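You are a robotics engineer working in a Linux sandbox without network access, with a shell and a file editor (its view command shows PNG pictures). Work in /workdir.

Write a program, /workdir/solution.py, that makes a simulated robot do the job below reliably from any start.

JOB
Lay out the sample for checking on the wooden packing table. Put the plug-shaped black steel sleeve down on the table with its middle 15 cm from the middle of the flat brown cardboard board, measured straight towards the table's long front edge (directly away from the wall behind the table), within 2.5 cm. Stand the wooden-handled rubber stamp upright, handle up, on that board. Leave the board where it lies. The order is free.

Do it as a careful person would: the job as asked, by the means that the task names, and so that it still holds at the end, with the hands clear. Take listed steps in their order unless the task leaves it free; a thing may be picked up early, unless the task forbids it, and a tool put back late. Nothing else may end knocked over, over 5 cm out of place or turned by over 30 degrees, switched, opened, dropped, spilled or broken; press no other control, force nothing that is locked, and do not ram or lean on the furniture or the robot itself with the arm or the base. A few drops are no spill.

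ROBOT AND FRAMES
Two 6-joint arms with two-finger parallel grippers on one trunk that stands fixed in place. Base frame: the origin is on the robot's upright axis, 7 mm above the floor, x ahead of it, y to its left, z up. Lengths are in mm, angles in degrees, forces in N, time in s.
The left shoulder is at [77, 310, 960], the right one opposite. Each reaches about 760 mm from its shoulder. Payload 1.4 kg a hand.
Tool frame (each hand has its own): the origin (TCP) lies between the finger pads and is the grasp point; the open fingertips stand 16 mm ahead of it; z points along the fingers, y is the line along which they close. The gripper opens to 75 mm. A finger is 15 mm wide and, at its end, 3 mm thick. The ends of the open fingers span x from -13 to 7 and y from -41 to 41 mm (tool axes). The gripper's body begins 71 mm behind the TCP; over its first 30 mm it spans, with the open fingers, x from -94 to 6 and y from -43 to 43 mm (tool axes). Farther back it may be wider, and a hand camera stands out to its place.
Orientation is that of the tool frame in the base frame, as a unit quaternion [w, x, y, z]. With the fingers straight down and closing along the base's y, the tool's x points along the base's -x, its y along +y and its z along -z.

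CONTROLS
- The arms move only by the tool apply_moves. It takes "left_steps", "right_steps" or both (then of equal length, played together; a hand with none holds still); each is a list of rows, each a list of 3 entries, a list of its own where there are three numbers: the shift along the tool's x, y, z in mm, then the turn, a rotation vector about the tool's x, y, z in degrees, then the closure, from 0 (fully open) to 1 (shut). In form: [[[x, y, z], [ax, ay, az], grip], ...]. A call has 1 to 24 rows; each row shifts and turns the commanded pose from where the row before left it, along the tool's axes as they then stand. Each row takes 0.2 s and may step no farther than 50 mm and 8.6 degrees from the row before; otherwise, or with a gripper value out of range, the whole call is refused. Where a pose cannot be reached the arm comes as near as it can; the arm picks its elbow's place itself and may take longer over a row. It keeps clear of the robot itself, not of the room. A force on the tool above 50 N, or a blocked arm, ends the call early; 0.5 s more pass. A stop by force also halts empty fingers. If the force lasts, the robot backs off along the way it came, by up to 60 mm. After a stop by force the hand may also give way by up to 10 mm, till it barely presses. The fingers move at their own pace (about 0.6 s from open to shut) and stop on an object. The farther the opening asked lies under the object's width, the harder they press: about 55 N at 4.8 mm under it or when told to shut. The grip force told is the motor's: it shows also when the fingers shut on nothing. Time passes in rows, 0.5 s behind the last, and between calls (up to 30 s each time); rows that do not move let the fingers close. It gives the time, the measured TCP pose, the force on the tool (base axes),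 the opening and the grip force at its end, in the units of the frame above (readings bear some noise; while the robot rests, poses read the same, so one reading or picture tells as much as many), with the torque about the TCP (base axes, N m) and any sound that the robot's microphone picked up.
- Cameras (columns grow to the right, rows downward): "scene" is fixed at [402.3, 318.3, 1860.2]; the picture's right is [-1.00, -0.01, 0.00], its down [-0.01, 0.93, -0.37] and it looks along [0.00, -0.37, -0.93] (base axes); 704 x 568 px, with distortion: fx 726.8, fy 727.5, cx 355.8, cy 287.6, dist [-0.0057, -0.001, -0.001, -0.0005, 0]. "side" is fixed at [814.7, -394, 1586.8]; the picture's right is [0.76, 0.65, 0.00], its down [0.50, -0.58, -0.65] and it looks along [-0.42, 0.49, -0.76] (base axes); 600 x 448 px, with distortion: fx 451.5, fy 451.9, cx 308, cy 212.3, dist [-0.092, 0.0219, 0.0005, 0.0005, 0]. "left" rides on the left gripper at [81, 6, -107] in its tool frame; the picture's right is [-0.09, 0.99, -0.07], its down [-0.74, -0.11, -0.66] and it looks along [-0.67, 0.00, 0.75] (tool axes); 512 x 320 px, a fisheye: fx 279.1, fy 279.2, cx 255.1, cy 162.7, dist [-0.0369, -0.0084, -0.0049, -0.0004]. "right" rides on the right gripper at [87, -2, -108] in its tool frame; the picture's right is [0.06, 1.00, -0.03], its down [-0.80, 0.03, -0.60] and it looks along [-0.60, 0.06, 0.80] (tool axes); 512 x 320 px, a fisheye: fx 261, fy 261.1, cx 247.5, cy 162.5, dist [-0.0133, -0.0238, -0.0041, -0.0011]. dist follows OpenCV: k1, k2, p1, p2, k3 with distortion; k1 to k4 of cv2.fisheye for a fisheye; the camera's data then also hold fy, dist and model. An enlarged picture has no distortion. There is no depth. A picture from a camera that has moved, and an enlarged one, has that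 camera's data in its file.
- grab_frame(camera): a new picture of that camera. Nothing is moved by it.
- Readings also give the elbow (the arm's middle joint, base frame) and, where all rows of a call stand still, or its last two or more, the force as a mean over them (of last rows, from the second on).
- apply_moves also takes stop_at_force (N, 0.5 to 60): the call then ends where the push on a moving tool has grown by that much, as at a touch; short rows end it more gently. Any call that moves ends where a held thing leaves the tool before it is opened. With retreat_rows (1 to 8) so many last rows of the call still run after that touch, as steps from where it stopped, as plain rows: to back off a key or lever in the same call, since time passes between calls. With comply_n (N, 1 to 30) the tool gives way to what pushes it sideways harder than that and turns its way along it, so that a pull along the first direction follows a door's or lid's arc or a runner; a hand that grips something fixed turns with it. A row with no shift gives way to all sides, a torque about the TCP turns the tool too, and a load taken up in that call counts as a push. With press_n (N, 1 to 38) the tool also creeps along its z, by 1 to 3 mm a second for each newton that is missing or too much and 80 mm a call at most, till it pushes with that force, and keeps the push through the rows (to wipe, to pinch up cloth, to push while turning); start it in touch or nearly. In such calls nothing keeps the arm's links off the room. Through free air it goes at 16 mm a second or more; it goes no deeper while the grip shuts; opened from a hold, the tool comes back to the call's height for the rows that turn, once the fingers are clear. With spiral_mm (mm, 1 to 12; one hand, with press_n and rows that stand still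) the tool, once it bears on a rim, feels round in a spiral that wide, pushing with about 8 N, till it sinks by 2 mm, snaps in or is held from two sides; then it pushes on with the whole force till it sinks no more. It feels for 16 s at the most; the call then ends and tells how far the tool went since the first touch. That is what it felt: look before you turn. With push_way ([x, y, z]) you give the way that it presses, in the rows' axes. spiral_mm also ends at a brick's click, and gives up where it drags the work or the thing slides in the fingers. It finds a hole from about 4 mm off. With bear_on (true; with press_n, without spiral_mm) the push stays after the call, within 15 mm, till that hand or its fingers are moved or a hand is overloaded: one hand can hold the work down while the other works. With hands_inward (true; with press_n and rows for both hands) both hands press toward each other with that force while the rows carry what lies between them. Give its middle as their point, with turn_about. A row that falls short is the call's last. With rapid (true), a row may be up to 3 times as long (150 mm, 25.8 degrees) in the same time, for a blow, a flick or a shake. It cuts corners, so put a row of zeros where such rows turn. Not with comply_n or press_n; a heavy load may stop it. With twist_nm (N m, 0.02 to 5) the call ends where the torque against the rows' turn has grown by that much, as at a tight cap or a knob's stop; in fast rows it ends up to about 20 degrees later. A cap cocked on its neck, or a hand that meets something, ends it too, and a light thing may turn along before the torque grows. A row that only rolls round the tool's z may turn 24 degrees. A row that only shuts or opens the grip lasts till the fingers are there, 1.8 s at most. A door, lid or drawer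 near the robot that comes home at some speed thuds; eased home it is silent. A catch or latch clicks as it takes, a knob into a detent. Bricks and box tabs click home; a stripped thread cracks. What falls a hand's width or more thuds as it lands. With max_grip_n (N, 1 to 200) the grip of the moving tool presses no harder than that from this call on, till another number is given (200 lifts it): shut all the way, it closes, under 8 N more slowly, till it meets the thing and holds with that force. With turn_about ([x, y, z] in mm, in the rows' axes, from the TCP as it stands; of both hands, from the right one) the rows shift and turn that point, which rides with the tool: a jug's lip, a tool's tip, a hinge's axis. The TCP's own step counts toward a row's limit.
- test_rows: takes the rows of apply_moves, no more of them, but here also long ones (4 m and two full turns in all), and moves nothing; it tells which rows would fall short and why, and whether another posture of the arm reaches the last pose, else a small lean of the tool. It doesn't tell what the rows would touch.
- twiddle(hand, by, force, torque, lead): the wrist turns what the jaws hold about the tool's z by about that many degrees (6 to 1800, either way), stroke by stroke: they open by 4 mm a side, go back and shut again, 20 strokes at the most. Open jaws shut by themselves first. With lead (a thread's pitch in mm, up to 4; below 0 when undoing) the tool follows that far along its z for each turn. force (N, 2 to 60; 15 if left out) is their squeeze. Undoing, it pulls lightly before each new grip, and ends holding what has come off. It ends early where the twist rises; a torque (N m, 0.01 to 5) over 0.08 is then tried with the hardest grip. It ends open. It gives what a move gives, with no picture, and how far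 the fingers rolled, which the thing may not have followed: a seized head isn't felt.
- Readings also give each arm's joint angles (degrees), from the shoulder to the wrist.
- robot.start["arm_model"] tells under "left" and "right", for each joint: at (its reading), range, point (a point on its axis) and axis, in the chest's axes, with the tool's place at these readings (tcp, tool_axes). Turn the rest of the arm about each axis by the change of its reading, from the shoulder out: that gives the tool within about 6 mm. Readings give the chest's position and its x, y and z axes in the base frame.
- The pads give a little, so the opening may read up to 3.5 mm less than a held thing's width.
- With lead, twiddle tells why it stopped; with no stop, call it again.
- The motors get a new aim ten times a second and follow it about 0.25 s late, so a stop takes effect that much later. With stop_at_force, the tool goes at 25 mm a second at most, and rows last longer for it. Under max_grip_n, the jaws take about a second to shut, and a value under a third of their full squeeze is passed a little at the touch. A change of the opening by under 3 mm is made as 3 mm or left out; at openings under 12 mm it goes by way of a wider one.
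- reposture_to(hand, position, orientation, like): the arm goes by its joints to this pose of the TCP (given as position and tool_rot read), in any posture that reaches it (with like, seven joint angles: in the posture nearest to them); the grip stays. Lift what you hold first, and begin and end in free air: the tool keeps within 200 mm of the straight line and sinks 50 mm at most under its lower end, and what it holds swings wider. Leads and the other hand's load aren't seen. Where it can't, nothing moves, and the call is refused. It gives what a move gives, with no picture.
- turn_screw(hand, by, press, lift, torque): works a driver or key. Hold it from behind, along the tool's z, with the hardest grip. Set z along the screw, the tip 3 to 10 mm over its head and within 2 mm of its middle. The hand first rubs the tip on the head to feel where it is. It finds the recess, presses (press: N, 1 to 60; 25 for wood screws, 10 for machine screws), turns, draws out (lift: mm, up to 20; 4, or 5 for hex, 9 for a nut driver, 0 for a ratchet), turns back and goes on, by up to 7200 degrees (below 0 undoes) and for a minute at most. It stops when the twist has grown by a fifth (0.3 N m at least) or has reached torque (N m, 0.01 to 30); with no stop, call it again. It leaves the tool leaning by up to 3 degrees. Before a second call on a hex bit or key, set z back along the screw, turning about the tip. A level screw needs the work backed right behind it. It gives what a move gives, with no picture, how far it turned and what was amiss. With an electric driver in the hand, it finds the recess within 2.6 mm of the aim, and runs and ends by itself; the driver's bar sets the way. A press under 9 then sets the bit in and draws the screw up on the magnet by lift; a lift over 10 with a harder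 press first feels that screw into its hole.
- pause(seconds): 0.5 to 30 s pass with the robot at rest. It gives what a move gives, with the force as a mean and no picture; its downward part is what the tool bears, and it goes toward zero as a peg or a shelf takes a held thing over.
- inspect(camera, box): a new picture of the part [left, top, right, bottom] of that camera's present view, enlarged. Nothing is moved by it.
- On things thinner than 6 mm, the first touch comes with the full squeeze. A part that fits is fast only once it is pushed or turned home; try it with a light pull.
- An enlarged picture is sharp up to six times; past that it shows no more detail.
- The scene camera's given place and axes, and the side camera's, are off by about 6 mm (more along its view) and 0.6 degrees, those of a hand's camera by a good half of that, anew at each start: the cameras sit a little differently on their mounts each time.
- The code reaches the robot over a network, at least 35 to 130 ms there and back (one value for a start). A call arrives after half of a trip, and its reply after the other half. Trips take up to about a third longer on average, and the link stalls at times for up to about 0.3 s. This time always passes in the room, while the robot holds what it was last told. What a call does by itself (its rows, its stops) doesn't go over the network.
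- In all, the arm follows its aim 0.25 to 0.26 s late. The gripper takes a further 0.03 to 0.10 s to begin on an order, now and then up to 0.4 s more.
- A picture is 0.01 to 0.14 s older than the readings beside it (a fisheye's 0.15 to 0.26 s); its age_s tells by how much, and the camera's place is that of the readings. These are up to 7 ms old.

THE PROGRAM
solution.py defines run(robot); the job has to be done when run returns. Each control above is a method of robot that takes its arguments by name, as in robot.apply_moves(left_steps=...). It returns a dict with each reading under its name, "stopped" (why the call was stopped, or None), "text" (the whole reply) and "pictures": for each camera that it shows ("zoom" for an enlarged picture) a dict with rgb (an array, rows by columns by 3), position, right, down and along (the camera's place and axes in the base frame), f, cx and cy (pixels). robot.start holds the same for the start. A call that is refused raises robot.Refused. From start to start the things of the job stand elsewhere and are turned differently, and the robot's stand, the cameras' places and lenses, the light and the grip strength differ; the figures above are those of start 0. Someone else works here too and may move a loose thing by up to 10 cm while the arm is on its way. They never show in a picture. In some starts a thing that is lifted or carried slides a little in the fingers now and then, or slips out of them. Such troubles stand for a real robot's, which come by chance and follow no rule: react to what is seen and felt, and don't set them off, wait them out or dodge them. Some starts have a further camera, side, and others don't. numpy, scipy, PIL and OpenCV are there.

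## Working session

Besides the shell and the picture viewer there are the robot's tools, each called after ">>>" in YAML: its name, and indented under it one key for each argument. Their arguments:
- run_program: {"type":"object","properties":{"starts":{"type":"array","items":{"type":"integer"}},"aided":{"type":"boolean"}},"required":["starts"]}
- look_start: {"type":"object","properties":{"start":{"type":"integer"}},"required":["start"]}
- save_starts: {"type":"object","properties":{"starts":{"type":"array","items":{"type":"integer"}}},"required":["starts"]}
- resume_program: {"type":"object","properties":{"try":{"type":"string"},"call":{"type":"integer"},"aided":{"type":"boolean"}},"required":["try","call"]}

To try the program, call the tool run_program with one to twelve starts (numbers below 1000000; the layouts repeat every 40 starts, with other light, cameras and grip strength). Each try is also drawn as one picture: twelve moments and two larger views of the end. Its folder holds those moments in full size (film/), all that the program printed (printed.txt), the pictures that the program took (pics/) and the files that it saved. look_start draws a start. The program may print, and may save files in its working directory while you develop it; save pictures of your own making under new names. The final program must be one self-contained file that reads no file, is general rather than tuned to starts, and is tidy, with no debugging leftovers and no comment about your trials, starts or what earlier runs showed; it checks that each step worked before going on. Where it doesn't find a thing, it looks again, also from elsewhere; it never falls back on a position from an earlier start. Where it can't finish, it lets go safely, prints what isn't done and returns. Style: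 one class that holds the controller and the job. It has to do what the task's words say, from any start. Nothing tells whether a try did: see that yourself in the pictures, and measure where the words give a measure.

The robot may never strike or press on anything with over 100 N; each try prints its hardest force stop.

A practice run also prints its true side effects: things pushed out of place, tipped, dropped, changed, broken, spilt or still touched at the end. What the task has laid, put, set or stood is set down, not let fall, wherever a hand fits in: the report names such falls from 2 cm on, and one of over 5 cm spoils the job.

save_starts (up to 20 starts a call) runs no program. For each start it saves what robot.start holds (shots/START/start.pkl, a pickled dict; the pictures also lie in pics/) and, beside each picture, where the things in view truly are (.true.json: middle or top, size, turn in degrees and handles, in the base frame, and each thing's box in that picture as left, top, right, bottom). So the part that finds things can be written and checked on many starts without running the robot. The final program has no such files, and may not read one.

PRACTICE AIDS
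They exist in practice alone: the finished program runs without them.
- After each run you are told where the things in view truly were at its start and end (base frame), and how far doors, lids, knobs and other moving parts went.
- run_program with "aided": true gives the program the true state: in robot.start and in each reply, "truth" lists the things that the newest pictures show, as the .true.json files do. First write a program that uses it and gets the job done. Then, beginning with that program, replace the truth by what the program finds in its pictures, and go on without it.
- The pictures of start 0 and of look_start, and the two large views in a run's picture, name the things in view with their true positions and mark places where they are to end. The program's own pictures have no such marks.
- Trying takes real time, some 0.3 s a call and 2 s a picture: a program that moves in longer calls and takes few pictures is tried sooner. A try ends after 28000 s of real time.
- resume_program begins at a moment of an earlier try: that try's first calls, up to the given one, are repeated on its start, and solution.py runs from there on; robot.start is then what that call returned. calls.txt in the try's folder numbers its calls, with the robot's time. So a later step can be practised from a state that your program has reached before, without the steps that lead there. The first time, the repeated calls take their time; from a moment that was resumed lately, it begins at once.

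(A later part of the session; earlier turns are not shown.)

```bash
cd /workdir && dev/build.sh debug && wc -l solution.py && cat dev/build.sh && cat dev/p1_head.py dev/p2_vision.py
```

```text
1331 solution.py
#!/bin/bash
# build.sh final | debug [extra.py]
cd /workdir/dev
if [ "$1" = final ]; then cat p1_head.py p2_vision.py p3_arm.py p4_job.py > ../solution.py; else cat p1_head.py p2_vision.py p3_arm.py p4_job.py p5_debug.py $2 > ../solution.py; fi
python3 -m py_compile ../solution.py && rm -rf ../__pycache__
"""Stand the rubber stamp on the cardboard board and lay the steel sleeve 15 cm in front of it.

Things are found by fitting their outlines to the pictures. A fixed camera gives the layout, the
hand's camera guides each grasp, and a thing is let go only when the table is felt to bear it.
Lengths are in mm; angles are in radians unless a name or a comment says degrees.
"""
from contextlib import suppress
from functools import lru_cache
from types import SimpleNamespace

import cv2
import numpy as np
from scipy import ndimage
from scipy.optimize import least_squares
from scipy.spatial import KDTree
from scipy.spatial.transform import Rotation

UP = np.array([0.0, 0.0, 1.0])


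# ---------------------------------------------------------------- geometry

def unit(v):
    v = np.asarray(v, float)
    return v / (np.linalg.norm(v, axis=-1, keepdims=True) + 1e-12)


def norm(v):
    return np.linalg.norm(v, axis=-1)


def turn(vector):
    """The rotation matrix of a rotation vector."""
    return cv2.Rodrigues(np.asarray(vector, float))[0]


def turn_vector(matrix):
    return Rotation.from_matrix(matrix).as_rotvec()


def heading(v):
    return np.arctan2(v[1], v[0])


def wrap(angle):
    return (angle + np.pi) % (2 * np.pi) - np.pi


def changed(record, **fields):
    return SimpleNamespace(**{**vars(record), **fields})


def ring(radius, z, count=20):
    a = np.linspace(0, 2 * np.pi, count, endpoint=False)
    return np.c_[radius * np.cos(a), radius * np.sin(a), np.full(count, float(z))]


def lathe(*profile):
    """Points on a body of revolution about z, from (radius, height) pairs."""
    return np.vstack([ring(radius, z) for radius, z in profile])


def block(length, width, bottom, top, bevel=0.0):
    """The corners of a box with bevelled edges."""
    half = np.array([length, width, top - bottom]) / 2
    signs = np.array([[x, y, z] for x in (-1, 1) for y in (-1, 1) for z in (-1, 1)])
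    corners = [signs * (half - bevel * (1 - axis)) for axis in np.eye(3)]
    return np.vstack(corners) + UP * (top + bottom) / 2


def laid_down(points, middle, height, slope=0.0):
    """Tips an upright body over, so that its axis runs along x and rises by slope."""
    return (points - UP * middle) @ turn([0, np.pi / 2 - slope, 0]).T + UP * height


# ---------------------------------------------------------------- the things

# Nominal shapes, as convex parts over an origin on the table. Their scale is measured.
TABLE_HEIGHT = 885.0
BOARD_SIZE = np.array([150.0, 75.0, 5.0])
KNOB = np.array([0.0, 0.0, 61.5])
STAMP_PARTS = [block(62, 29, 2.5, 17.2, 2), lathe((8.5, 17), (7.1, 34.5)),
               lathe((7.1, 34.5), (15.7, 59.5), (15.6, 64.5), (13.6, 69.5), (9.3, 73.8), (0, 78))]
BORE_RADIUS = 7.0


def fallen_stamp(spin, height, slope):
    """The stamp lying on its knob and on one side of its block."""
    parts = [laid_down(part @ turn(UP * spin).T, 39, height, slope) for part in STAMP_PARTS]
    return SimpleNamespace(kind="stamp", parts=parts, grip=laid_down(KNOB, 39, height, slope),
                           width=31.5, period=2 * np.pi)


SHAPES = {
    "board": SimpleNamespace(kind="board", parts=[block(*BOARD_SIZE[:2], 0, BOARD_SIZE[2])],
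                             grip=UP * BOARD_SIZE[2], period=np.pi),
    "sleeve": SimpleNamespace(kind="sleeve", parts=[laid_down(lathe((12, 0), (12, 80)), 40, 12)],
                              grip=UP * 12, width=24, period=np.pi),
    "stamp": SimpleNamespace(kind="stamp", parts=STAMP_PARTS, grip=KNOB, width=31.5, period=np.pi),
    "stamp on its side": fallen_stamp(np.pi / 2, 15.2, 0.02),
    "stamp on its end": fallen_stamp(0.0, 22.5, -0.3),
}
KINDS = ("board", "stamp", "sleeve")


def make_thing(shape, position, yaw=0.0, scale=1.0):
    return SimpleNamespace(shape=shape, kind=SHAPES[shape].kind, pos=np.array(position, float),
                           rot=turn(UP * yaw), scale=scale, match=0.0)


def placed(thing, points):
    """Points of a thing's shape, in the base frame."""
    return thing.pos + thing.scale * np.asarray(points) @ thing.rot.T


def placed_parts(thing):
    return [placed(thing, part) for part in SHAPES[thing.shape].parts]


def grip_point(thing):
    return placed(thing, SHAPES[thing.shape].grip)


# ---------------------------------------------------------------- cameras

def make_view(picture):
    """A picture with its camera. Its tone is log brightness, log red/green and log green/blue."""
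    rgb = cv2.GaussianBlur(np.asarray(picture["rgb"], np.float32), (0, 0), 0.65)
    red, green, blue = np.moveaxis(np.log(rgb + 4), 2, 0)
    return SimpleNamespace(
        tone=np.dstack([(red + green + blue) / 3, red - green, green - blue]),
        hidden=np.zeros(red.shape, bool), size=np.array(red.shape[::-1]),
        pos=np.array(picture["position"], float),
        axes=np.array([picture["right"], picture["down"], picture["along"]], float).T,
        focal=np.array([picture["f"], picture.get("fy", picture["f"])], float),
        centre=np.array([picture["cx"], picture["cy"]], float),
        dist=np.array(picture.get("dist", np.zeros(5)), float),
        fisheye=picture.get("model") == "fisheye")


def project(view, points):
    x, y, z = ((np.atleast_2d(points) - view.pos) @ view.axes).T
    if view.fisheye:
        r = np.hypot(x, y) + 1e-9
        a = np.minimum(np.arctan2(r, z), 1.4)
        gain = a * np.polyval([*view.dist[::-1], 1], a * a) / r
        return np.c_[x * gain, y * gain] * view.focal + view.centre
    k1, k2, p1, p2, k3 = view.dist
    x, y = np.clip([x, y] / np.maximum(z, 1), -1.5, 1.5)
    r2 = x * x + y * y
    gain = 1 + r2 * (k1 + r2 * (k2 + r2 * k3)) + 2 * (p1 * y + p2 * x)
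    return np.c_[x * gain + p2 * r2, y * gain + p1 * r2] * view.focal + view.centre


def on_level(view, pixels, z):
    """Where the rays of these pixels meet the level z; very far off if they don't."""
    flat = ((np.atleast_2d(pixels) - view.centre) / view.focal).reshape(-1, 1, 2)
    undistort = cv2.fisheye.undistortPoints if view.fisheye else cv2.undistortPoints
    flat = undistort(flat, np.eye(3), view.dist)[:, 0]
    rays = np.c_[flat, np.ones(len(flat))] @ view.axes.T
    return view.pos + rays * ((z - view.pos[2]) / np.minimum(rays[:, 2], -1e-3))[:, None]


def pixels_per_mm(view, point):
    return view.focal[0] / norm(point - view.pos)


def in_picture(view, pixels, margin=1):
    return np.all((pixels >= margin) & (pixels <= view.size - 1 - margin), axis=-1)


def sample(image, pixels):
    grid = np.asarray(pixels, np.float32)
    return cv2.remap(np.asarray(image, np.float32), grid.reshape(len(grid), -1, 2), None,
                     cv2.INTER_LINEAR, borderMode=cv2.BORDER_REPLICATE)


def visible(view, pixels):
    return in_picture(view, pixels) & (sample(view.hidden, pixels)[:, 0] < 0.01)


# ---------------------------------------------------------------- the table

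def wood_mask(view, margin):
    """The largest patch of colour that is warm and bright, to within the margin."""
    tone = cv2.GaussianBlur(view.tone, (0, 0), 1.0)
    warmth = tone @ [0.1, 1, 0.4]
    warm = (warmth > np.percentile(warmth[~view.hidden], 88) - margin) & ~view.hidden
    warm &= tone[..., 0] > np.median(tone[..., 0][warm]) - 4.5 * margin
    labels, count = ndimage.label(ndimage.binary_opening(warm, iterations=2))
    return labels == 1 + np.argmax(np.bincount(labels.ravel(), minlength=count + 2)[1:])


def front_edge(view, wood, z):
    """The table's longest edge that faces the robot: a point on it and its outward direction."""
    contours = cv2.findContours(wood.astype(np.uint8), cv2.RETR_EXTERNAL, cv2.CHAIN_APPROX_NONE)[0]
    if not contours:
        return None
    rim = max(contours, key=len)[:, 0]
    rim = rim[in_picture(view, rim, 4)]
    if len(rim) < 100:
        return None
    points = on_level(view, rim, z)
    inner = on_level(view, np.argwhere(wood)[::97, ::-1], z)
    best, longest = None, 12
    for a, b in zip(points[::5], np.roll(points, 60, axis=0)[::5]):
        out = unit(np.cross(b - a, UP))
        for tolerance in (8, 5, 4):
            near = points[np.abs((points - a) @ out) < tolerance]
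            if len(near) < 3:
                break
            a = near.mean(axis=0)
            out = np.r_[np.linalg.eigh(np.cov(near[:, :2].T))[1][:, 0], 0]
        out = -out * np.sign(a @ out)
        length = len(np.unique(near @ np.cross(out, UP) // 20))
        if length > longest and np.mean((inner - a) @ out > 10) < 0.03:
            best, longest = SimpleNamespace(point=a, out=out, length=length), length
    return best


def find_table(view, z):
    """The table's wood and front edge, at the margin for shadows that leaves that edge longest."""
    woods = [wood_mask(view, margin) for margin in (0.15, 0.19, 0.23)]
    tables = [(wood, front_edge(view, wood, z)) for wood in woods]
    return max(tables, key=lambda table: table[1].length if table[1] else 0)


def find_obstacles(view):
    """The spots behind the table's edge where something bulky stands, as a tree of x, y."""
    grid = np.moveaxis(np.mgrid[-1200:1201:15, -1200:1201:15, 0:1], 0, -1)[:, :, 0]
    spots = grid.reshape(-1, 3) + UP * view.edge.point[2]
    foot, top = project(view, spots), project(view, spots + 60 * UP)
    covered = (sample(view.wood, foot) + sample(view.wood, top))[:, 0] < 0.5
    covered = (covered | ~in_picture(view, foot)) & ((spots - view.edge.point) @ view.edge.out < -15)
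    bulky = ndimage.binary_opening(covered.reshape(grid.shape[:2]), np.ones((8, 8))).ravel()
    return KDTree(spots[bulky & visible(view, foot), :2])


# ---------------------------------------------------------------- finding things

def likeness(kind, tint, density):
    """Each pixel's look: 0 like the table, 1 like the thing. tint is its tone less the table's.

    The glint along the sleeve and the label on the stamp are filled in from their surroundings.
    """
    def filled(like, radius):
        disc = cv2.getStructuringElement(cv2.MORPH_ELLIPSE, (2 * int(radius * density + 0.5) + 1,) * 2)
        return cv2.morphologyEx(like, cv2.MORPH_CLOSE, disc)

    light, red, yellow = np.moveaxis(tint, -1, 0)
    if kind == "sleeve":
        like = filled((1 - np.exp(light)) / 0.55 - 0.35, 4.5)
    elif kind == "stamp":
        like = np.minimum.reduce([(red + 0.3 * yellow) / 0.22, 3 * (light + 1.7), 6 * (yellow + 0.12),
                                  5 * (0.75 - red)])
        like = np.where(like < -0.1, filled(like, 6), like)
    else:
        like = (0.5 * red + yellow - 0.15 * np.maximum(light, -0.3)) / 0.18
        like = np.minimum.reduce([like, 4 * (light + 1.1), 12 * (red + 0.09), 8 * (0.4 - red),
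                                  6 * (0.65 - yellow)])
    return np.clip(like, -0.7, 1.7).astype(np.float32)


def decided(like):
    """The likeness pushed towards 0 or 1."""
    return 0.5 + 0.5 * np.tanh((like - 0.53) / 0.22)


def likeness_near(view, thing, edge):
    """The likeness, judged against the colour of the table round the thing."""
    radii = (95, 110, 125) if thing.kind == "board" else (55, 75, 95, 115)
    around = thing.pos + np.vstack([ring(radius, 0, 60) for radius in radii])
    pixels = project(view, around[(around - edge.point) @ edge.out < -15])
    pixels = pixels[visible(view, pixels)] if len(pixels) else pixels
    if len(pixels) < 8:
        return np.zeros(view.hidden.shape, np.float32)
    tones = sample(view.tone, pixels)[:, 0]
    tones = tones[tones[:, 0] > np.percentile(tones[:, 0], 75) - 0.35]
    return likeness(thing.kind, view.tone - np.median(tones, axis=0), pixels_per_mm(view, thing.pos))


def convex_rim(view, part):
    """The numbers of the corners that bound a convex part in this view, in their order."""
    local = (part - view.pos) @ view.axes
    flat = local[:, :2] / np.maximum(local[:, 2:], 5)
    return cv2.convexHull(flat.astype(np.float32), returnPoints=False).ravel()


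def polygons(view, parts):
    """The outlines of convex parts in the picture, bent as the lens bends them."""
    shares = np.arange(5)[:, None] / 5
    rims = [part[convex_rim(view, part), None] for part in parts]
    return [project(view, (rim + shares * (np.roll(rim, -1, axis=0) - rim)).reshape(-1, 3))
            for rim in rims]


def silhouette(outlines, corner, size):
    """The outlines, filled in a window of the picture."""
    mask = np.zeros((size[1], size[0]), np.uint8)
    for pixels in outlines:
        cv2.fillPoly(mask, [np.round((pixels - corner) * 8).astype(np.int32)], 1, shift=3)
    return mask


def covered_by(view, parts):
    """The pixels that the parts hide, with a margin."""
    return ndimage.binary_dilation(silhouette(polygons(view, parts), 0, view.size), iterations=4)


def stencil(view, thing, margin):
    """The thing's silhouette in a window just round it, and that window's corner."""
    outlines = polygons(view, placed_parts(thing))
    pixels = np.vstack(outlines)
    corner = np.floor(pixels.min(axis=0)).astype(int) - margin
    size = np.ceil(pixels.max(axis=0)).astype(int) + margin + 1 - corner
    return silhouette(outlines, corner, size), corner


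def slide(view, like, thing, reach):
    """Shifts the silhouette, by up to reach, to where it stands out most from its surroundings.

    Gives that contrast, from 0 to 1, and the shift in pixels.
    """
    density = pixels_per_mm(view, thing.pos)
    band, span = max(3, int(6 * density)), int(reach * density)
    inside, corner = stencil(view, thing, band)
    outside = cv2.dilate(inside, np.ones((2 * band + 1,) * 2, np.uint8)) - inside
    kernel = (inside / max(inside.sum(), 1) - outside / max(outside.sum(), 1)).astype(np.float32)
    shift, size = np.c_[np.eye(2), span - corner], np.add(inside.shape[::-1], 2 * span).tolist()
    unseen = cv2.warpAffine(view.hidden.view(np.uint8), shift, size, borderValue=1)
    window = np.where(unseen, 0.25, decided(cv2.warpAffine(like, shift, size))).astype(np.float32)
    _, contrast, _, at = cv2.minMaxLoc(cv2.matchTemplate(window, kernel, cv2.TM_CCORR))
    return contrast, np.array(at) - span


def outline(view, thing):
    """The shape's points on its outline in this view, their outward directions and their roles."""
    mask, corner = stencil(view, thing, 4)
    spacing = max(1.5, 2 * pixels_per_mm(view, thing.pos))
    points, normals = [], []
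    for part in SHAPES[thing.shape].parts:
        hull = convex_rim(view, placed(thing, part))
        corners = part[np.r_[hull, hull[0]]]
        along = np.r_[0, np.cumsum(norm(np.diff(project(view, placed(thing, corners)), axis=0)))]
        at = np.arange(spacing / 2, along[-1] - 0.1, spacing)
        here, onward = (np.array([np.interp(at + d, along, column) for column in corners.T]).T
                        for d in (0, 0.1))
        sides = project(view, placed(thing, onward)) - project(view, placed(thing, here))
        points.append(here)
        normals.append(unit(sides[:, ::-1] * [1, -1]))
    points, normals = np.vstack(points), np.vstack(normals)
    outer = sample(mask, project(view, placed(thing, points)) + 2 * normals - corner)[:, 0] < 0.3
    if thing.kind == "sleeve":
        return sleeve_outline(view, thing, points[outer], normals[outer])
    return points[outer], normals[outer], np.full(outer.sum(), "rim")


def sleeve_outline(view, thing, points, normals):
    """The sleeve's flanks and end face mirror the table; its bore and the end's glint are clear."""
    roles = np.where(np.abs(points[:, 0]) < 39.5, "flank", "rim")
    eye = unit((view.pos - grip_point(thing)) @ thing.rot)
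    if abs(eye[0]) < 0.45:
        return points, normals, roles
    end = np.array([40 * np.sign(eye[0]), 0, 12])
    circle = ring(1, 0, 36)[:, ::-1]
    arc = circle[circle @ unit(eye * [0, 1, 1]) > 0.5]
    marks = end + np.vstack([BORE_RADIUS * circle, 12 * arc])
    brighter = np.vstack([circle, -arc]) / 10
    pixels, across, along = (project(view, placed(thing, marks + d))
                             for d in (0, brighter, np.cross(brighter, [1, 0, 0])))
    outwards = unit((along - pixels)[:, ::-1] * [1, -1])
    outwards *= np.sign(np.sum(outwards * (across - pixels), axis=1, keepdims=True))
    keep = np.abs(points[:, 0] - end[0]) > 0.5
    return (np.vstack([points[keep], marks]), np.vstack([normals[keep], outwards]),
            np.r_[roles[keep], np.full(len(marks), "mark")])


def rim_profiles(view, like, pixels, normals, roles, span):
    """Two signs of the thing's outline, from -span to span times each normal.

    One is a sharp edge there. The other is that the thing's colour ends there.
    """
    def peaks(slope, least):
        return slope ** 2 / (ndimage.maximum_filter1d(slope, 5) ** 2 + least ** 2)

    depth = 4
    steps = np.arange(-span - depth, span + depth + 1)
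    along = normals[:, None, ::-1] * [1, -1]
    lines = [pixels[:, None] + normals[:, None] * steps[:, None] + d * along for d in (-1.2, 0, 1.2)]
    tone, like = (np.mean([sample(image, line) for line in lines], axis=0)
                  for image in (view.tone, like))
    light = np.exp(tone[..., 0] - np.percentile(tone[..., 0], 85, axis=1, keepdims=True))
    slopes = np.gradient(tone, axis=1)
    sharp = np.hypot(norm(slopes * [0, 3, 2]) * light, np.gradient(light, axis=1))
    drop = ndimage.correlate1d(like, np.sign(np.arange(depth, -depth - 1, -1)) / depth)
    edges = np.clip(0.3 + 1.6 * drop, 0, 1) * peaks(sharp, 0.03)
    inner, outer = np.percentile(like[:, :span + depth], 60), like[:, -5:].mean(axis=1, keepdims=True)
    votes = np.tanh((4 * like - 2 * (inner + outer)) / np.maximum(inner - outer, 0.3))
    votes *= np.clip((inner - outer) / 0.7, 0, 1)
    marks = roles == "mark"
    edges[marks], votes[marks] = peaks(np.maximum(slopes[..., 0], 0), 0.1)[marks], 0
    return edges[:, depth:-depth], (np.cumsum(votes, axis=1) - votes / 2)[:, depth:-depth]


def fit_outline(view, like, thing, leeway):
    """Draws the thing's outline onto its rim in the picture, by a narrowing random search.

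    leeway is how far its place (3), turn (3) and scale (1) may be expected to change; an eighth
    unknown is how much thinner shiny flanks look. The result's match is about the share of the
    outline that lies on an edge.
    """
    def varied(x):
        d = x[:7] * leeway
        return changed(thing, pos=thing.pos + d[:3], rot=turn(d[3:6]) @ thing.rot,
                       scale=thing.scale * np.exp(d[6]))

    random, x = np.random.default_rng(0), np.zeros(8)
    density = pixels_per_mm(view, thing.pos)
    stride = max(1.0, 0.75 * density)
    for reach in np.maximum([3, 2, 1.5], np.array([6, 3, 1.5]) * density / stride):
        points, normals, roles = outline(view, varied(x))
        pixels = project(view, placed(varied(x), points))
        seen = visible(view, pixels)
        if seen.sum() < max(12, (0.18 if view.fisheye else 0.4) * len(seen)):
            return changed(thing, match=0.0)
        points, normals, roles, pixels = points[seen], normals[seen], roles[seen], pixels[seen]
        span = int(3 * reach) + 2
        edges, covered = rim_profiles(view, like, pixels, stride * normals, roles, span)
        moved = [project(view, placed(varied(x + d), points)) - pixels for d in np.eye(8) / 100]
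        rates = np.sum(moved * normals, axis=2) * 100 / stride
        flanks = (roles == "flank") * density / stride
        step = np.zeros(8)
        spread = np.linalg.inv(np.eye(8) + 3 * rates @ rates.T / len(points) / reach ** 2)
        for blur in np.geomspace(reach / 2.5, 0.3, 12):
            steps = step + random.normal(size=(500, 8)) @ np.linalg.cholesky(spread).T
            offsets = steps @ rates - 1.8 * (1 + np.tanh((x + steps)[:, 7:])) * flanks
            at = np.dstack(np.broadcast_arrays(span + offsets, np.arange(len(points))))
            merit = sample(ndimage.gaussian_filter1d(edges, blur) + 0.1 * covered, at).mean(axis=1)
            best = np.argsort(0.006 * norm(x + steps) ** 2 - merit)[:60]
            spread = (steps[best] - step).T @ (steps[best] - step) / len(best)
            step = steps[best].mean(axis=0)
        x = x + step
    return changed(varied(x), match=float(sample(edges, at[best[0]]).mean()))


def track(view, expected, edge, reach):
    """Fits a thing of known size, seen from near by, within reach of where it is expected."""
    like = likeness_near(view, expected, edge)
    point = grip_point(expected)
    across = np.linalg.svd([point - view.pos])[2][1:]
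    rates = project(view, point + across) - project(view, point)
    shift = np.linalg.solve(rates.T, slide(view, like, expected, reach)[1]) @ across
    leeway = np.array([4 + reach / 5] * 3 + [0.06, 0.06, 0.1, 0])
    stayed, slid = (fit_outline(view, like, changed(expected, pos=pos), leeway)
                    for pos in (expected.pos, expected.pos + shift))
    return slid if slid.match > stayed.match + 0.02 else stayed


def best_posture(view, like, kind, position, scale, reach):
    """For each way a thing can rest, its best place and yaw near position; the clearest first."""
    found = []
    for name, shape in SHAPES.items():
        if shape.kind != kind:
            continue
        guesses = [make_thing(name, position, yaw, scale)
                   for yaw in np.arange(0, shape.period, np.pi / 14)]
        results = [slide(view, like, guess, reach) for guess in guesses]
        best = int(np.argmax([contrast for contrast, _ in results]))
        contrast, shift = results[best]
        spot = on_level(view, project(view, position) + shift, position[2])[0]
        found.append(changed(guesses[best], pos=spot, match=contrast))
    return sorted(found, key=lambda thing: -thing.match)


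def candidates(view, kind, scale):
    """The places on the table that look most like the thing."""
    wood, edge = view.wood, view.edge
    z = edge.point[2]
    tone = np.where(wood[..., None], view.tone, np.median(view.tone[wood], axis=0))
    small = cv2.resize(tone, None, fx=1 / 12, fy=1 / 12, interpolation=cv2.INTER_AREA)
    table = cv2.resize(ndimage.median_filter(small, (17, 17, 1)), tuple(view.size.tolist()))
    density = view.focal[0] / (view.pos[2] - z)
    like = likeness(kind, view.tone - table, density)
    top = np.zeros(wood.shape, np.uint8)
    cv2.fillConvexPoly(top, cv2.convexHull(cv2.findNonZero(wood.astype(np.uint8))), 1)
    view = changed(view, hidden=view.hidden | (top == 0))
    marks = np.where(view.hidden, 0.25, decided(like)).astype(np.float32)
    if kind != "board":
        marks = cv2.morphologyEx(marks, cv2.MORPH_TOPHAT, np.ones((int(55 * density),) * 2, np.uint8))
    blur = (25 if kind == "board" else 12) * density
    blobs = cv2.GaussianBlur(marks, (0, 0), blur) - cv2.GaussianBlur(marks, (0, 0), 3 * blur)
    peaks = np.argwhere((blobs == ndimage.maximum_filter(blobs, int(3 * blur))) & (blobs > 0.12))
    found = []
    for peak in sorted(peaks, key=lambda at: -blobs[tuple(at)])[:8]:
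        spot = on_level(view, peak[::-1], z)[0]
        if norm(spot[:2]) < 1500 and (spot - edge.point) @ edge.out < 40:
            found.append(best_posture(view, like, kind, spot, scale, 45)[0])
    return sorted((thing for thing in found if thing.match > 0.25), key=lambda thing: -thing.match)


def measure(view, guess, edge):
    """Fits a thing that rests on the table near the guess; None if it isn't there."""
    like = likeness_near(view, guess, edge)
    fits = []
    for start in best_posture(view, like, guess.kind, guess.pos, guess.scale, 40):
        thing = fit_outline(view, like, start, np.array([10, 10, 0, 0, 0, 0.2, 0.08]))
        contrast = slide(view, like, thing, 0)[0]
        if thing.match > 0.3 and contrast > 0.35 and abs(np.log(thing.scale / guess.scale)) < 0.2:
            fits.append(changed(thing, match=(thing.match + contrast) / 2))
    return max(fits, key=lambda thing: thing.match, default=None)
```

```bash
cd /workdir && cat dev/p3_arm.py dev/p5_debug.py
```

```text
# ---------------------------------------------------------------- the arms

FULL_GAP = 75.0


def attitude(azimuth, pitch):
    """The tool's axes with the fingers leaning by pitch towards azimuth and closing level."""
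    return turn(UP * azimuth) @ turn([0, -pitch, 0]) @ np.diag([-1.0, 1.0, -1.0])


def read_pose(reply, name):
    w, x, y, z = reply[name + "_tool_rot"]
    return np.array(reply[name + "_position"], float), Rotation.from_quat([x, y, z, w]).as_matrix()


def make_arm(start, name):
    """An arm's joints in the base frame, what it was last told and what is learnt about it."""
    model = start["arm_model"][name]
    chest, origin = np.array(start["chest axes"]), np.array(start["chest position"])
    joints = [i for i, axis in enumerate(model["axis"]) if np.any(axis)]
    return SimpleNamespace(
        name=name, joints=joints, zero=np.radians(model["at"])[joints],
        limits=np.radians(model["range"])[joints].T,
        points=(model["point"] @ chest + origin)[joints], axes=unit(model["axis"] @ chest)[joints],
        tcp=model["tcp"] @ chest + origin,
        tool=Rotation.from_matrix((model["tool_axes"] @ chest).T).as_matrix(),
        aim=read_pose(start, name), gap=FULL_GAP, parked=False, engaged=False, adrift=False,
        holding=None, source=None, lens_shift=None, offset=np.zeros(3))


def forward(arm, angles):
    """The tool's pose at these joint angles, and each joint's place and axis."""
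    rot, shift, points, axes = np.eye(3), np.zeros(3), [], []
    for point, axis, angle in zip(arm.points, arm.axes, angles - arm.zero):
        points.append(rot @ point + shift)
        axes.append(rot @ axis)
        rot = rot @ turn(axis * angle)
        shift = points[-1] - rot @ point
    return (rot @ arm.tcp + shift, rot @ arm.tool), np.array(points), np.array(axes)


def bearing(arm, point):
    return heading(point - arm.points[0])


def inverse(arm, pose):
    """Joint angles that reach the pose a little inside their limits, or None."""
    low, high = arm.limits + np.radians([[2, 2, 22, 2, 8, 3], [-2, -2, -2, -1, -8, -3]])
    if norm(pose[0] - arm.points[1]) > 780:
        return None
    angles = np.r_[bearing(arm, pose[0]) * arm.axes[0, 2], np.radians([10, 100, 40, 90, 0])]
    for _ in range(25):
        (pos, rot), points, axes = forward(arm, angles)
        error = np.r_[pose[0] - pos, 200 * cv2.Rodrigues(pose[1] @ rot.T)[0].ravel()]
        if norm(error) < 0.3:
            return angles
        jacobian = np.vstack([np.cross(axes, pos - points).T, 200 * axes.T])
        step = np.linalg.solve(jacobian.T @ jacobian + 30 * np.eye(6), jacobian.T @ error)
        angles = np.clip(angles + step * min(1, 0.5 / np.abs(step).max()), low, high)
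    return None


def slack(arm, angles):
    """How much farther the arm could stretch."""
    shoulder, elbow, wrist = forward(arm, angles)[1][1:4]
    return norm(elbow - shoulder) + norm(wrist - elbow) - norm(wrist - shoulder)


def outward(arm, point):
    return unit((point - arm.points[0]) * [1, 1, 0])


def within_reach(arm, pose):
    """The pose, drawn in towards the arm as far as it has to be."""
    for distance in range(0, 31, 3):
        nearer = shifted(pose, -distance * outward(arm, pose[0]))
        if inverse(arm, nearer) is not None:
            return nearer
    raise RuntimeError(f"the {arm.name} arm can't reach")


def shifted(pose, shift):
    return pose[0] + shift, pose[1]


def backed(pose, distance):
    """The pose drawn back along the fingers."""
    return shifted(pose, -distance * pose[1][:, 2])


def straight(start, end, step):
    """Poses at most step apart on the straight way from start to end."""
    twist = turn_vector(end[1] @ start[1].T)
    count = int(max(norm(end[0] - start[0]) / step, np.degrees(norm(twist)) / min(7, step / 3))) + 1
    return [(start[0] + share * (end[0] - start[0]), turn(share * twist) @ start[1])
            for share in np.arange(1, count + 1) / count]


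def hand_parts(gap):
    """The fingers, the gripper's body, the wrist and the camera, as convex parts in tool axes."""
    finger = np.array([[7, 0, 16], [-6, 0, 16], [7, 4, 16], [16, 0, -62], [-55, 0, -45],
                       [-8, 36, -38], [-18, 44, -55], [-50, 44, -55]]) + [0, gap / 2, 0]
    return [finger, finger * [1, -1, 1], block(108, 96, -101, -58) + [-40, 0, 0],
            lathe((34, -200), (34, -101)) + [-44, 0, 0], block(30, 30, -132, -102) + [92, 0, 0]]


@lru_cache
def hand_points(gap):
    """Points spread over the hand, for judging its distance from things."""
    corners = [np.unique(part, axis=0)[::1 + len(part) // 30] for part in hand_parts(gap)]
    between = [(part[:, None] + part[None]).reshape(-1, 3) / 2 for part in corners[:3]]
    return np.unique(np.vstack(corners + between), axis=0)


def lowest_tip(pose):
    return pose[0][2] + 16 * pose[1][2, 2] - 6.5 * abs(pose[1][2, 0])


def distance_from(thing, points):
    """The least distance of the points from the boxes round the thing's parts."""
    local = (points - thing.pos) @ thing.rot / thing.scale
    gaps = [np.maximum(part.min(axis=0) - local, local - part.max(axis=0))
            for part in SHAPES[thing.shape].parts]
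    return min(np.min(norm(np.maximum(gap, 0)) + np.minimum(gap.max(axis=1), 0)) for gap in gaps)


def find_lens_shift(view, pose, gap):
    """How far a hand camera truly sits from its given place, judged by the open fingertips."""
    tips = pose[0] + [[5.2, side * (gap / 2 + 2), 16] for side in (-1, 1)] @ pose[1].T
    red = np.exp(view.tone @ [1, 2 / 3, 1 / 3])
    found = []
    for u, v in np.round(project(view, tips)).astype(int):
        patch = red[v - 28:v + 32, u - 30:u + 30]
        dark, bright = np.percentile(patch, [3, 65])
        labels, count = ndimage.label(patch < (dark + bright) / 2)
        if bright < 1.6 * dark or not count:
            return None
        rows, columns = np.nonzero(labels == 1 + np.argmax(np.bincount(labels.ravel())[1:]))
        if rows.min() == 0 or rows.max() < 59 or np.ptp(columns[rows <= rows.min() + 8]) > 16:
            return None
        found.append([u - 30 + columns[rows <= rows.min() + 1].mean(), v - 28.5 + rows.min()])
    fit = least_squares(lambda d: (project(view, tips - pose[1] @ d) - found).ravel(), np.zeros(3))
    return fit.x if norm(fit.x) < 14 and np.abs(fit.fun).max() < 2 else None




# ---- practice-only logging
import pickle, traceback, time
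np.set_printoptions(precision=1, suppress=True, linewidth=200)
NAMES = {'board': 'cardboard offcut', 'stamp': 'rubber stamp', 'sleeve': 'steel sleeve'}
def I(v): return '(' + ' '.join('%.0f' % x for x in np.ravel(v)) + ')'
class Spy:
    def __init__(s, r):
        s.r = r; s.start = r.start; s.Refused = r.Refused; s.T = {}; s.job = None; s.up(r.start); s.last = None; s.n = 0
    def up(s, o):
        for t in o.get('truth') or []:
            p = s.T.get(t['name']); s.T[t['name']] = t
            if p and t['name'] in NAMES.values() and norm(np.subtract(p['centre'], t['centre'])) > 5 and not any(a.holding and NAMES[a.holding.kind] == t['name'] for a in s.job.arms):
                print('  ** moved', t['name'], I(p['centre']), I(t['centre']), 'yaw', p['yaw'], t['yaw'], 'tilt', t['tilt'])
    def __getattr__(s, n):
        def f(**k):
            o = getattr(s.r, n)(**k); s.n += 1; s.up(o); s.last = o
            if n == 'apply_moves':
                for l in o['text'].split('\n'):
                    if not l.startswith(('left_', 'right_', 't:', 'chest', 'truth')) and 'allow a turn' not in l: print('   !!', l[:250])
            return o
        return f
class Debug(SampleLayout):
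    log = []
    def tr(s, k): return s.robot.T.get(NAMES[k])
    def follow(s, arm, poses, gap=None, **o):
        try: super().follow(arm, poses, gap, **o)
        finally:
            who = [f.name for f in traceback.extract_stack() if f.name not in ('follow', 'move', 'run', 'transfer', '<module>')][-2:]
            print('  mv c%d %.0f' % (s.robot.n, s.reading['t']), arm.name[0], '/'.join(who), len(poses), I(arm.aim[0]), 'lag', I(s.pose(arm)[0] - arm.aim[0]), 'F', I(s.reading[arm.name + '_force']), 'g', s.reading[arm.name + '_finger_gap'])
            s.zs.append((s.pose(arm)[0][2], s.pose(arm)[0][2] - arm.aim[0][2]))
    zs = []
    def touch_down(s, arm, *a):
        s.zs = []; p = s.pose(arm)[0]; super().touch_down(arm, *a)
        print(' TOUCH from %.0f' % p[2], 'dz', I(np.array(s.zs)[:, 0] - p[2]), 'lag %.0f' % max(l for _, l in s.zs), 'drift', I((s.pose(arm)[0] - p)[:2]))
        if arm.holding and s.robot.T:
            s.look(arm.name); q = s.tr(arm.holding.kind); print('  resting', I(q['centre']), 'foot %.0f' % (q['foot_top_z'][0] - s.robot.T['packing table top']['top'][2]), 'tilt', q['tilt'])
    def look(s, camera, box=None):
        v = super().look(camera, box); p = s.robot.last['pictures']
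        s.log.append(dict(pic=list(p.values())[0], pos=v.pos.copy(), hidden=np.packbits(v.hidden), camera=camera, box=box, truth=dict(s.robot.T), reading={k: x for k, x in s.reading.items() if k not in ('pictures', 'truth', 'arm_model')}, table_z=s.table_z, held=[a.holding.kind for a in s.arms if a.holding]))
        return v
    def examine(s, view, guess):
        edge = view.edge; t = super().examine(view, guess); s.log[-1].update(op='examine', guess=changed(guess), edge=changed(edge), res=t and changed(t))
        print(' %s #%d' % ('check' if s.log[-1]['held'] else 'examine', len(s.log) - 1), view.camera, guess.shape, I(guess.pos), '%.2f' % guess.match, '->', *((t.shape, I(t.pos), 'm%.2f s%.3f' % (t.match, t.scale)) if t else ['None']))
        return t
    def survey(s, *a, **k):
        super().survey(*a, **k)
        T = s.robot.T.get('packing table top'); line = 'SURVEY c%d %s' % (s.robot.n, s.camera)
        line += ' dz %.0f dout %.1f' % (s.table_z - T['top'][2], np.degrees(wrap(heading(s.edge.out) - np.radians(T['yaw'] - 90)))) if T else ' z %.0f out %.1f' % (s.table_z, np.degrees(heading(s.edge.out)))
        for k in KINDS:
            t = s.things[k]; q = s.tr(k); line += ' | %s %s m%.2f' % (t.shape, I(t.pos[:2] - (q['centre'][:2] if q else 0)), t.match)
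        print(line, 'sl.err', I((s.things['sleeve'].pos - s.goal('sleeve'))[:2]), 'st.err', I(((s.things['stamp'].pos - s.things['board'].pos) @ s.things['board'].rot)[:2]))
    def sight(s, arm, expected, *a, **k):
        t = None
        try: t = super().sight(arm, expected, *a, **k); return t
        finally:
            s.log[-1].update(op='sight', guess=changed(expected), edge=changed(s.edge), res=t and changed(t), args=a); q = s.tr(expected.kind); pos, rot = s.pose(arm)
            print(' %s #%d' % ('held' if arm.holding else 'sight', len(s.log) - 1), expected.shape, *(('jump', I(t.pos - expected.pos), 'm%.2f' % t.match, 'up', I(np.degrees(t.rot[:2, 2])), 'tool', I((grip_point(t) - pos) @ rot), *(('err', I(t.pos - (q['centre'][:2] + q['foot_top_z'][:1])), 'foot %.0f tilt %.0f' % (q['foot_top_z'][0] - s.robot.T['packing table top']['top'][2], q['tilt'])) if q else ())) if t else ['FAIL']))
    def plan(s, thing, *a, **k):
        t0 = time.time(); p = super().plan(thing, *a, **k)
        print('PLAN c%d' % s.robot.n, thing.shape, p and (p.arm.name + ' pitch %.0f az %.0f turn %.0f' % tuple(np.degrees([np.arccos(-p.take[2, 2]), heading(p.take[:, 2]), turn_vector(p.change)[2]])) + ' short %.0f nudge %.0f cost %.0f' % (norm(getattr(p, 'short', [0])), norm((p.target - p.goal)[:2]), p.cost) + ' lens %s' % p.arm.lens_shift), '%.1fs' % (time.time() - t0)); return p
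JOB = Debug
def run(robot):
    spy = Spy(robot); d = spy.job = JOB(spy)
    try: d.run()
    finally:
        if spy.T:
            b, st, sl = (d.tr(k) for k in KINDS); a = np.radians(spy.T['packing table top']['yaw'] - 90)
            print('RESULT t %.0f sleeve err %.0f' % (d.reading['t'], norm(np.subtract(sl['centre'], b['centre'])[:2] - 150 * np.array([np.cos(a), np.sin(a)]))), 'stamp', I((np.subtract(st['centre'], b['centre']) @ turn(UP * np.radians(b['yaw'])))[:2]), 'relyaw', (st['yaw'] - b['yaw'] + 90) % 180 - 90, 'tilt', st['tilt'])
        pickle.dump(d.log, open('log.pkl', 'wb')); print('.' + ' ' * 2600)
```

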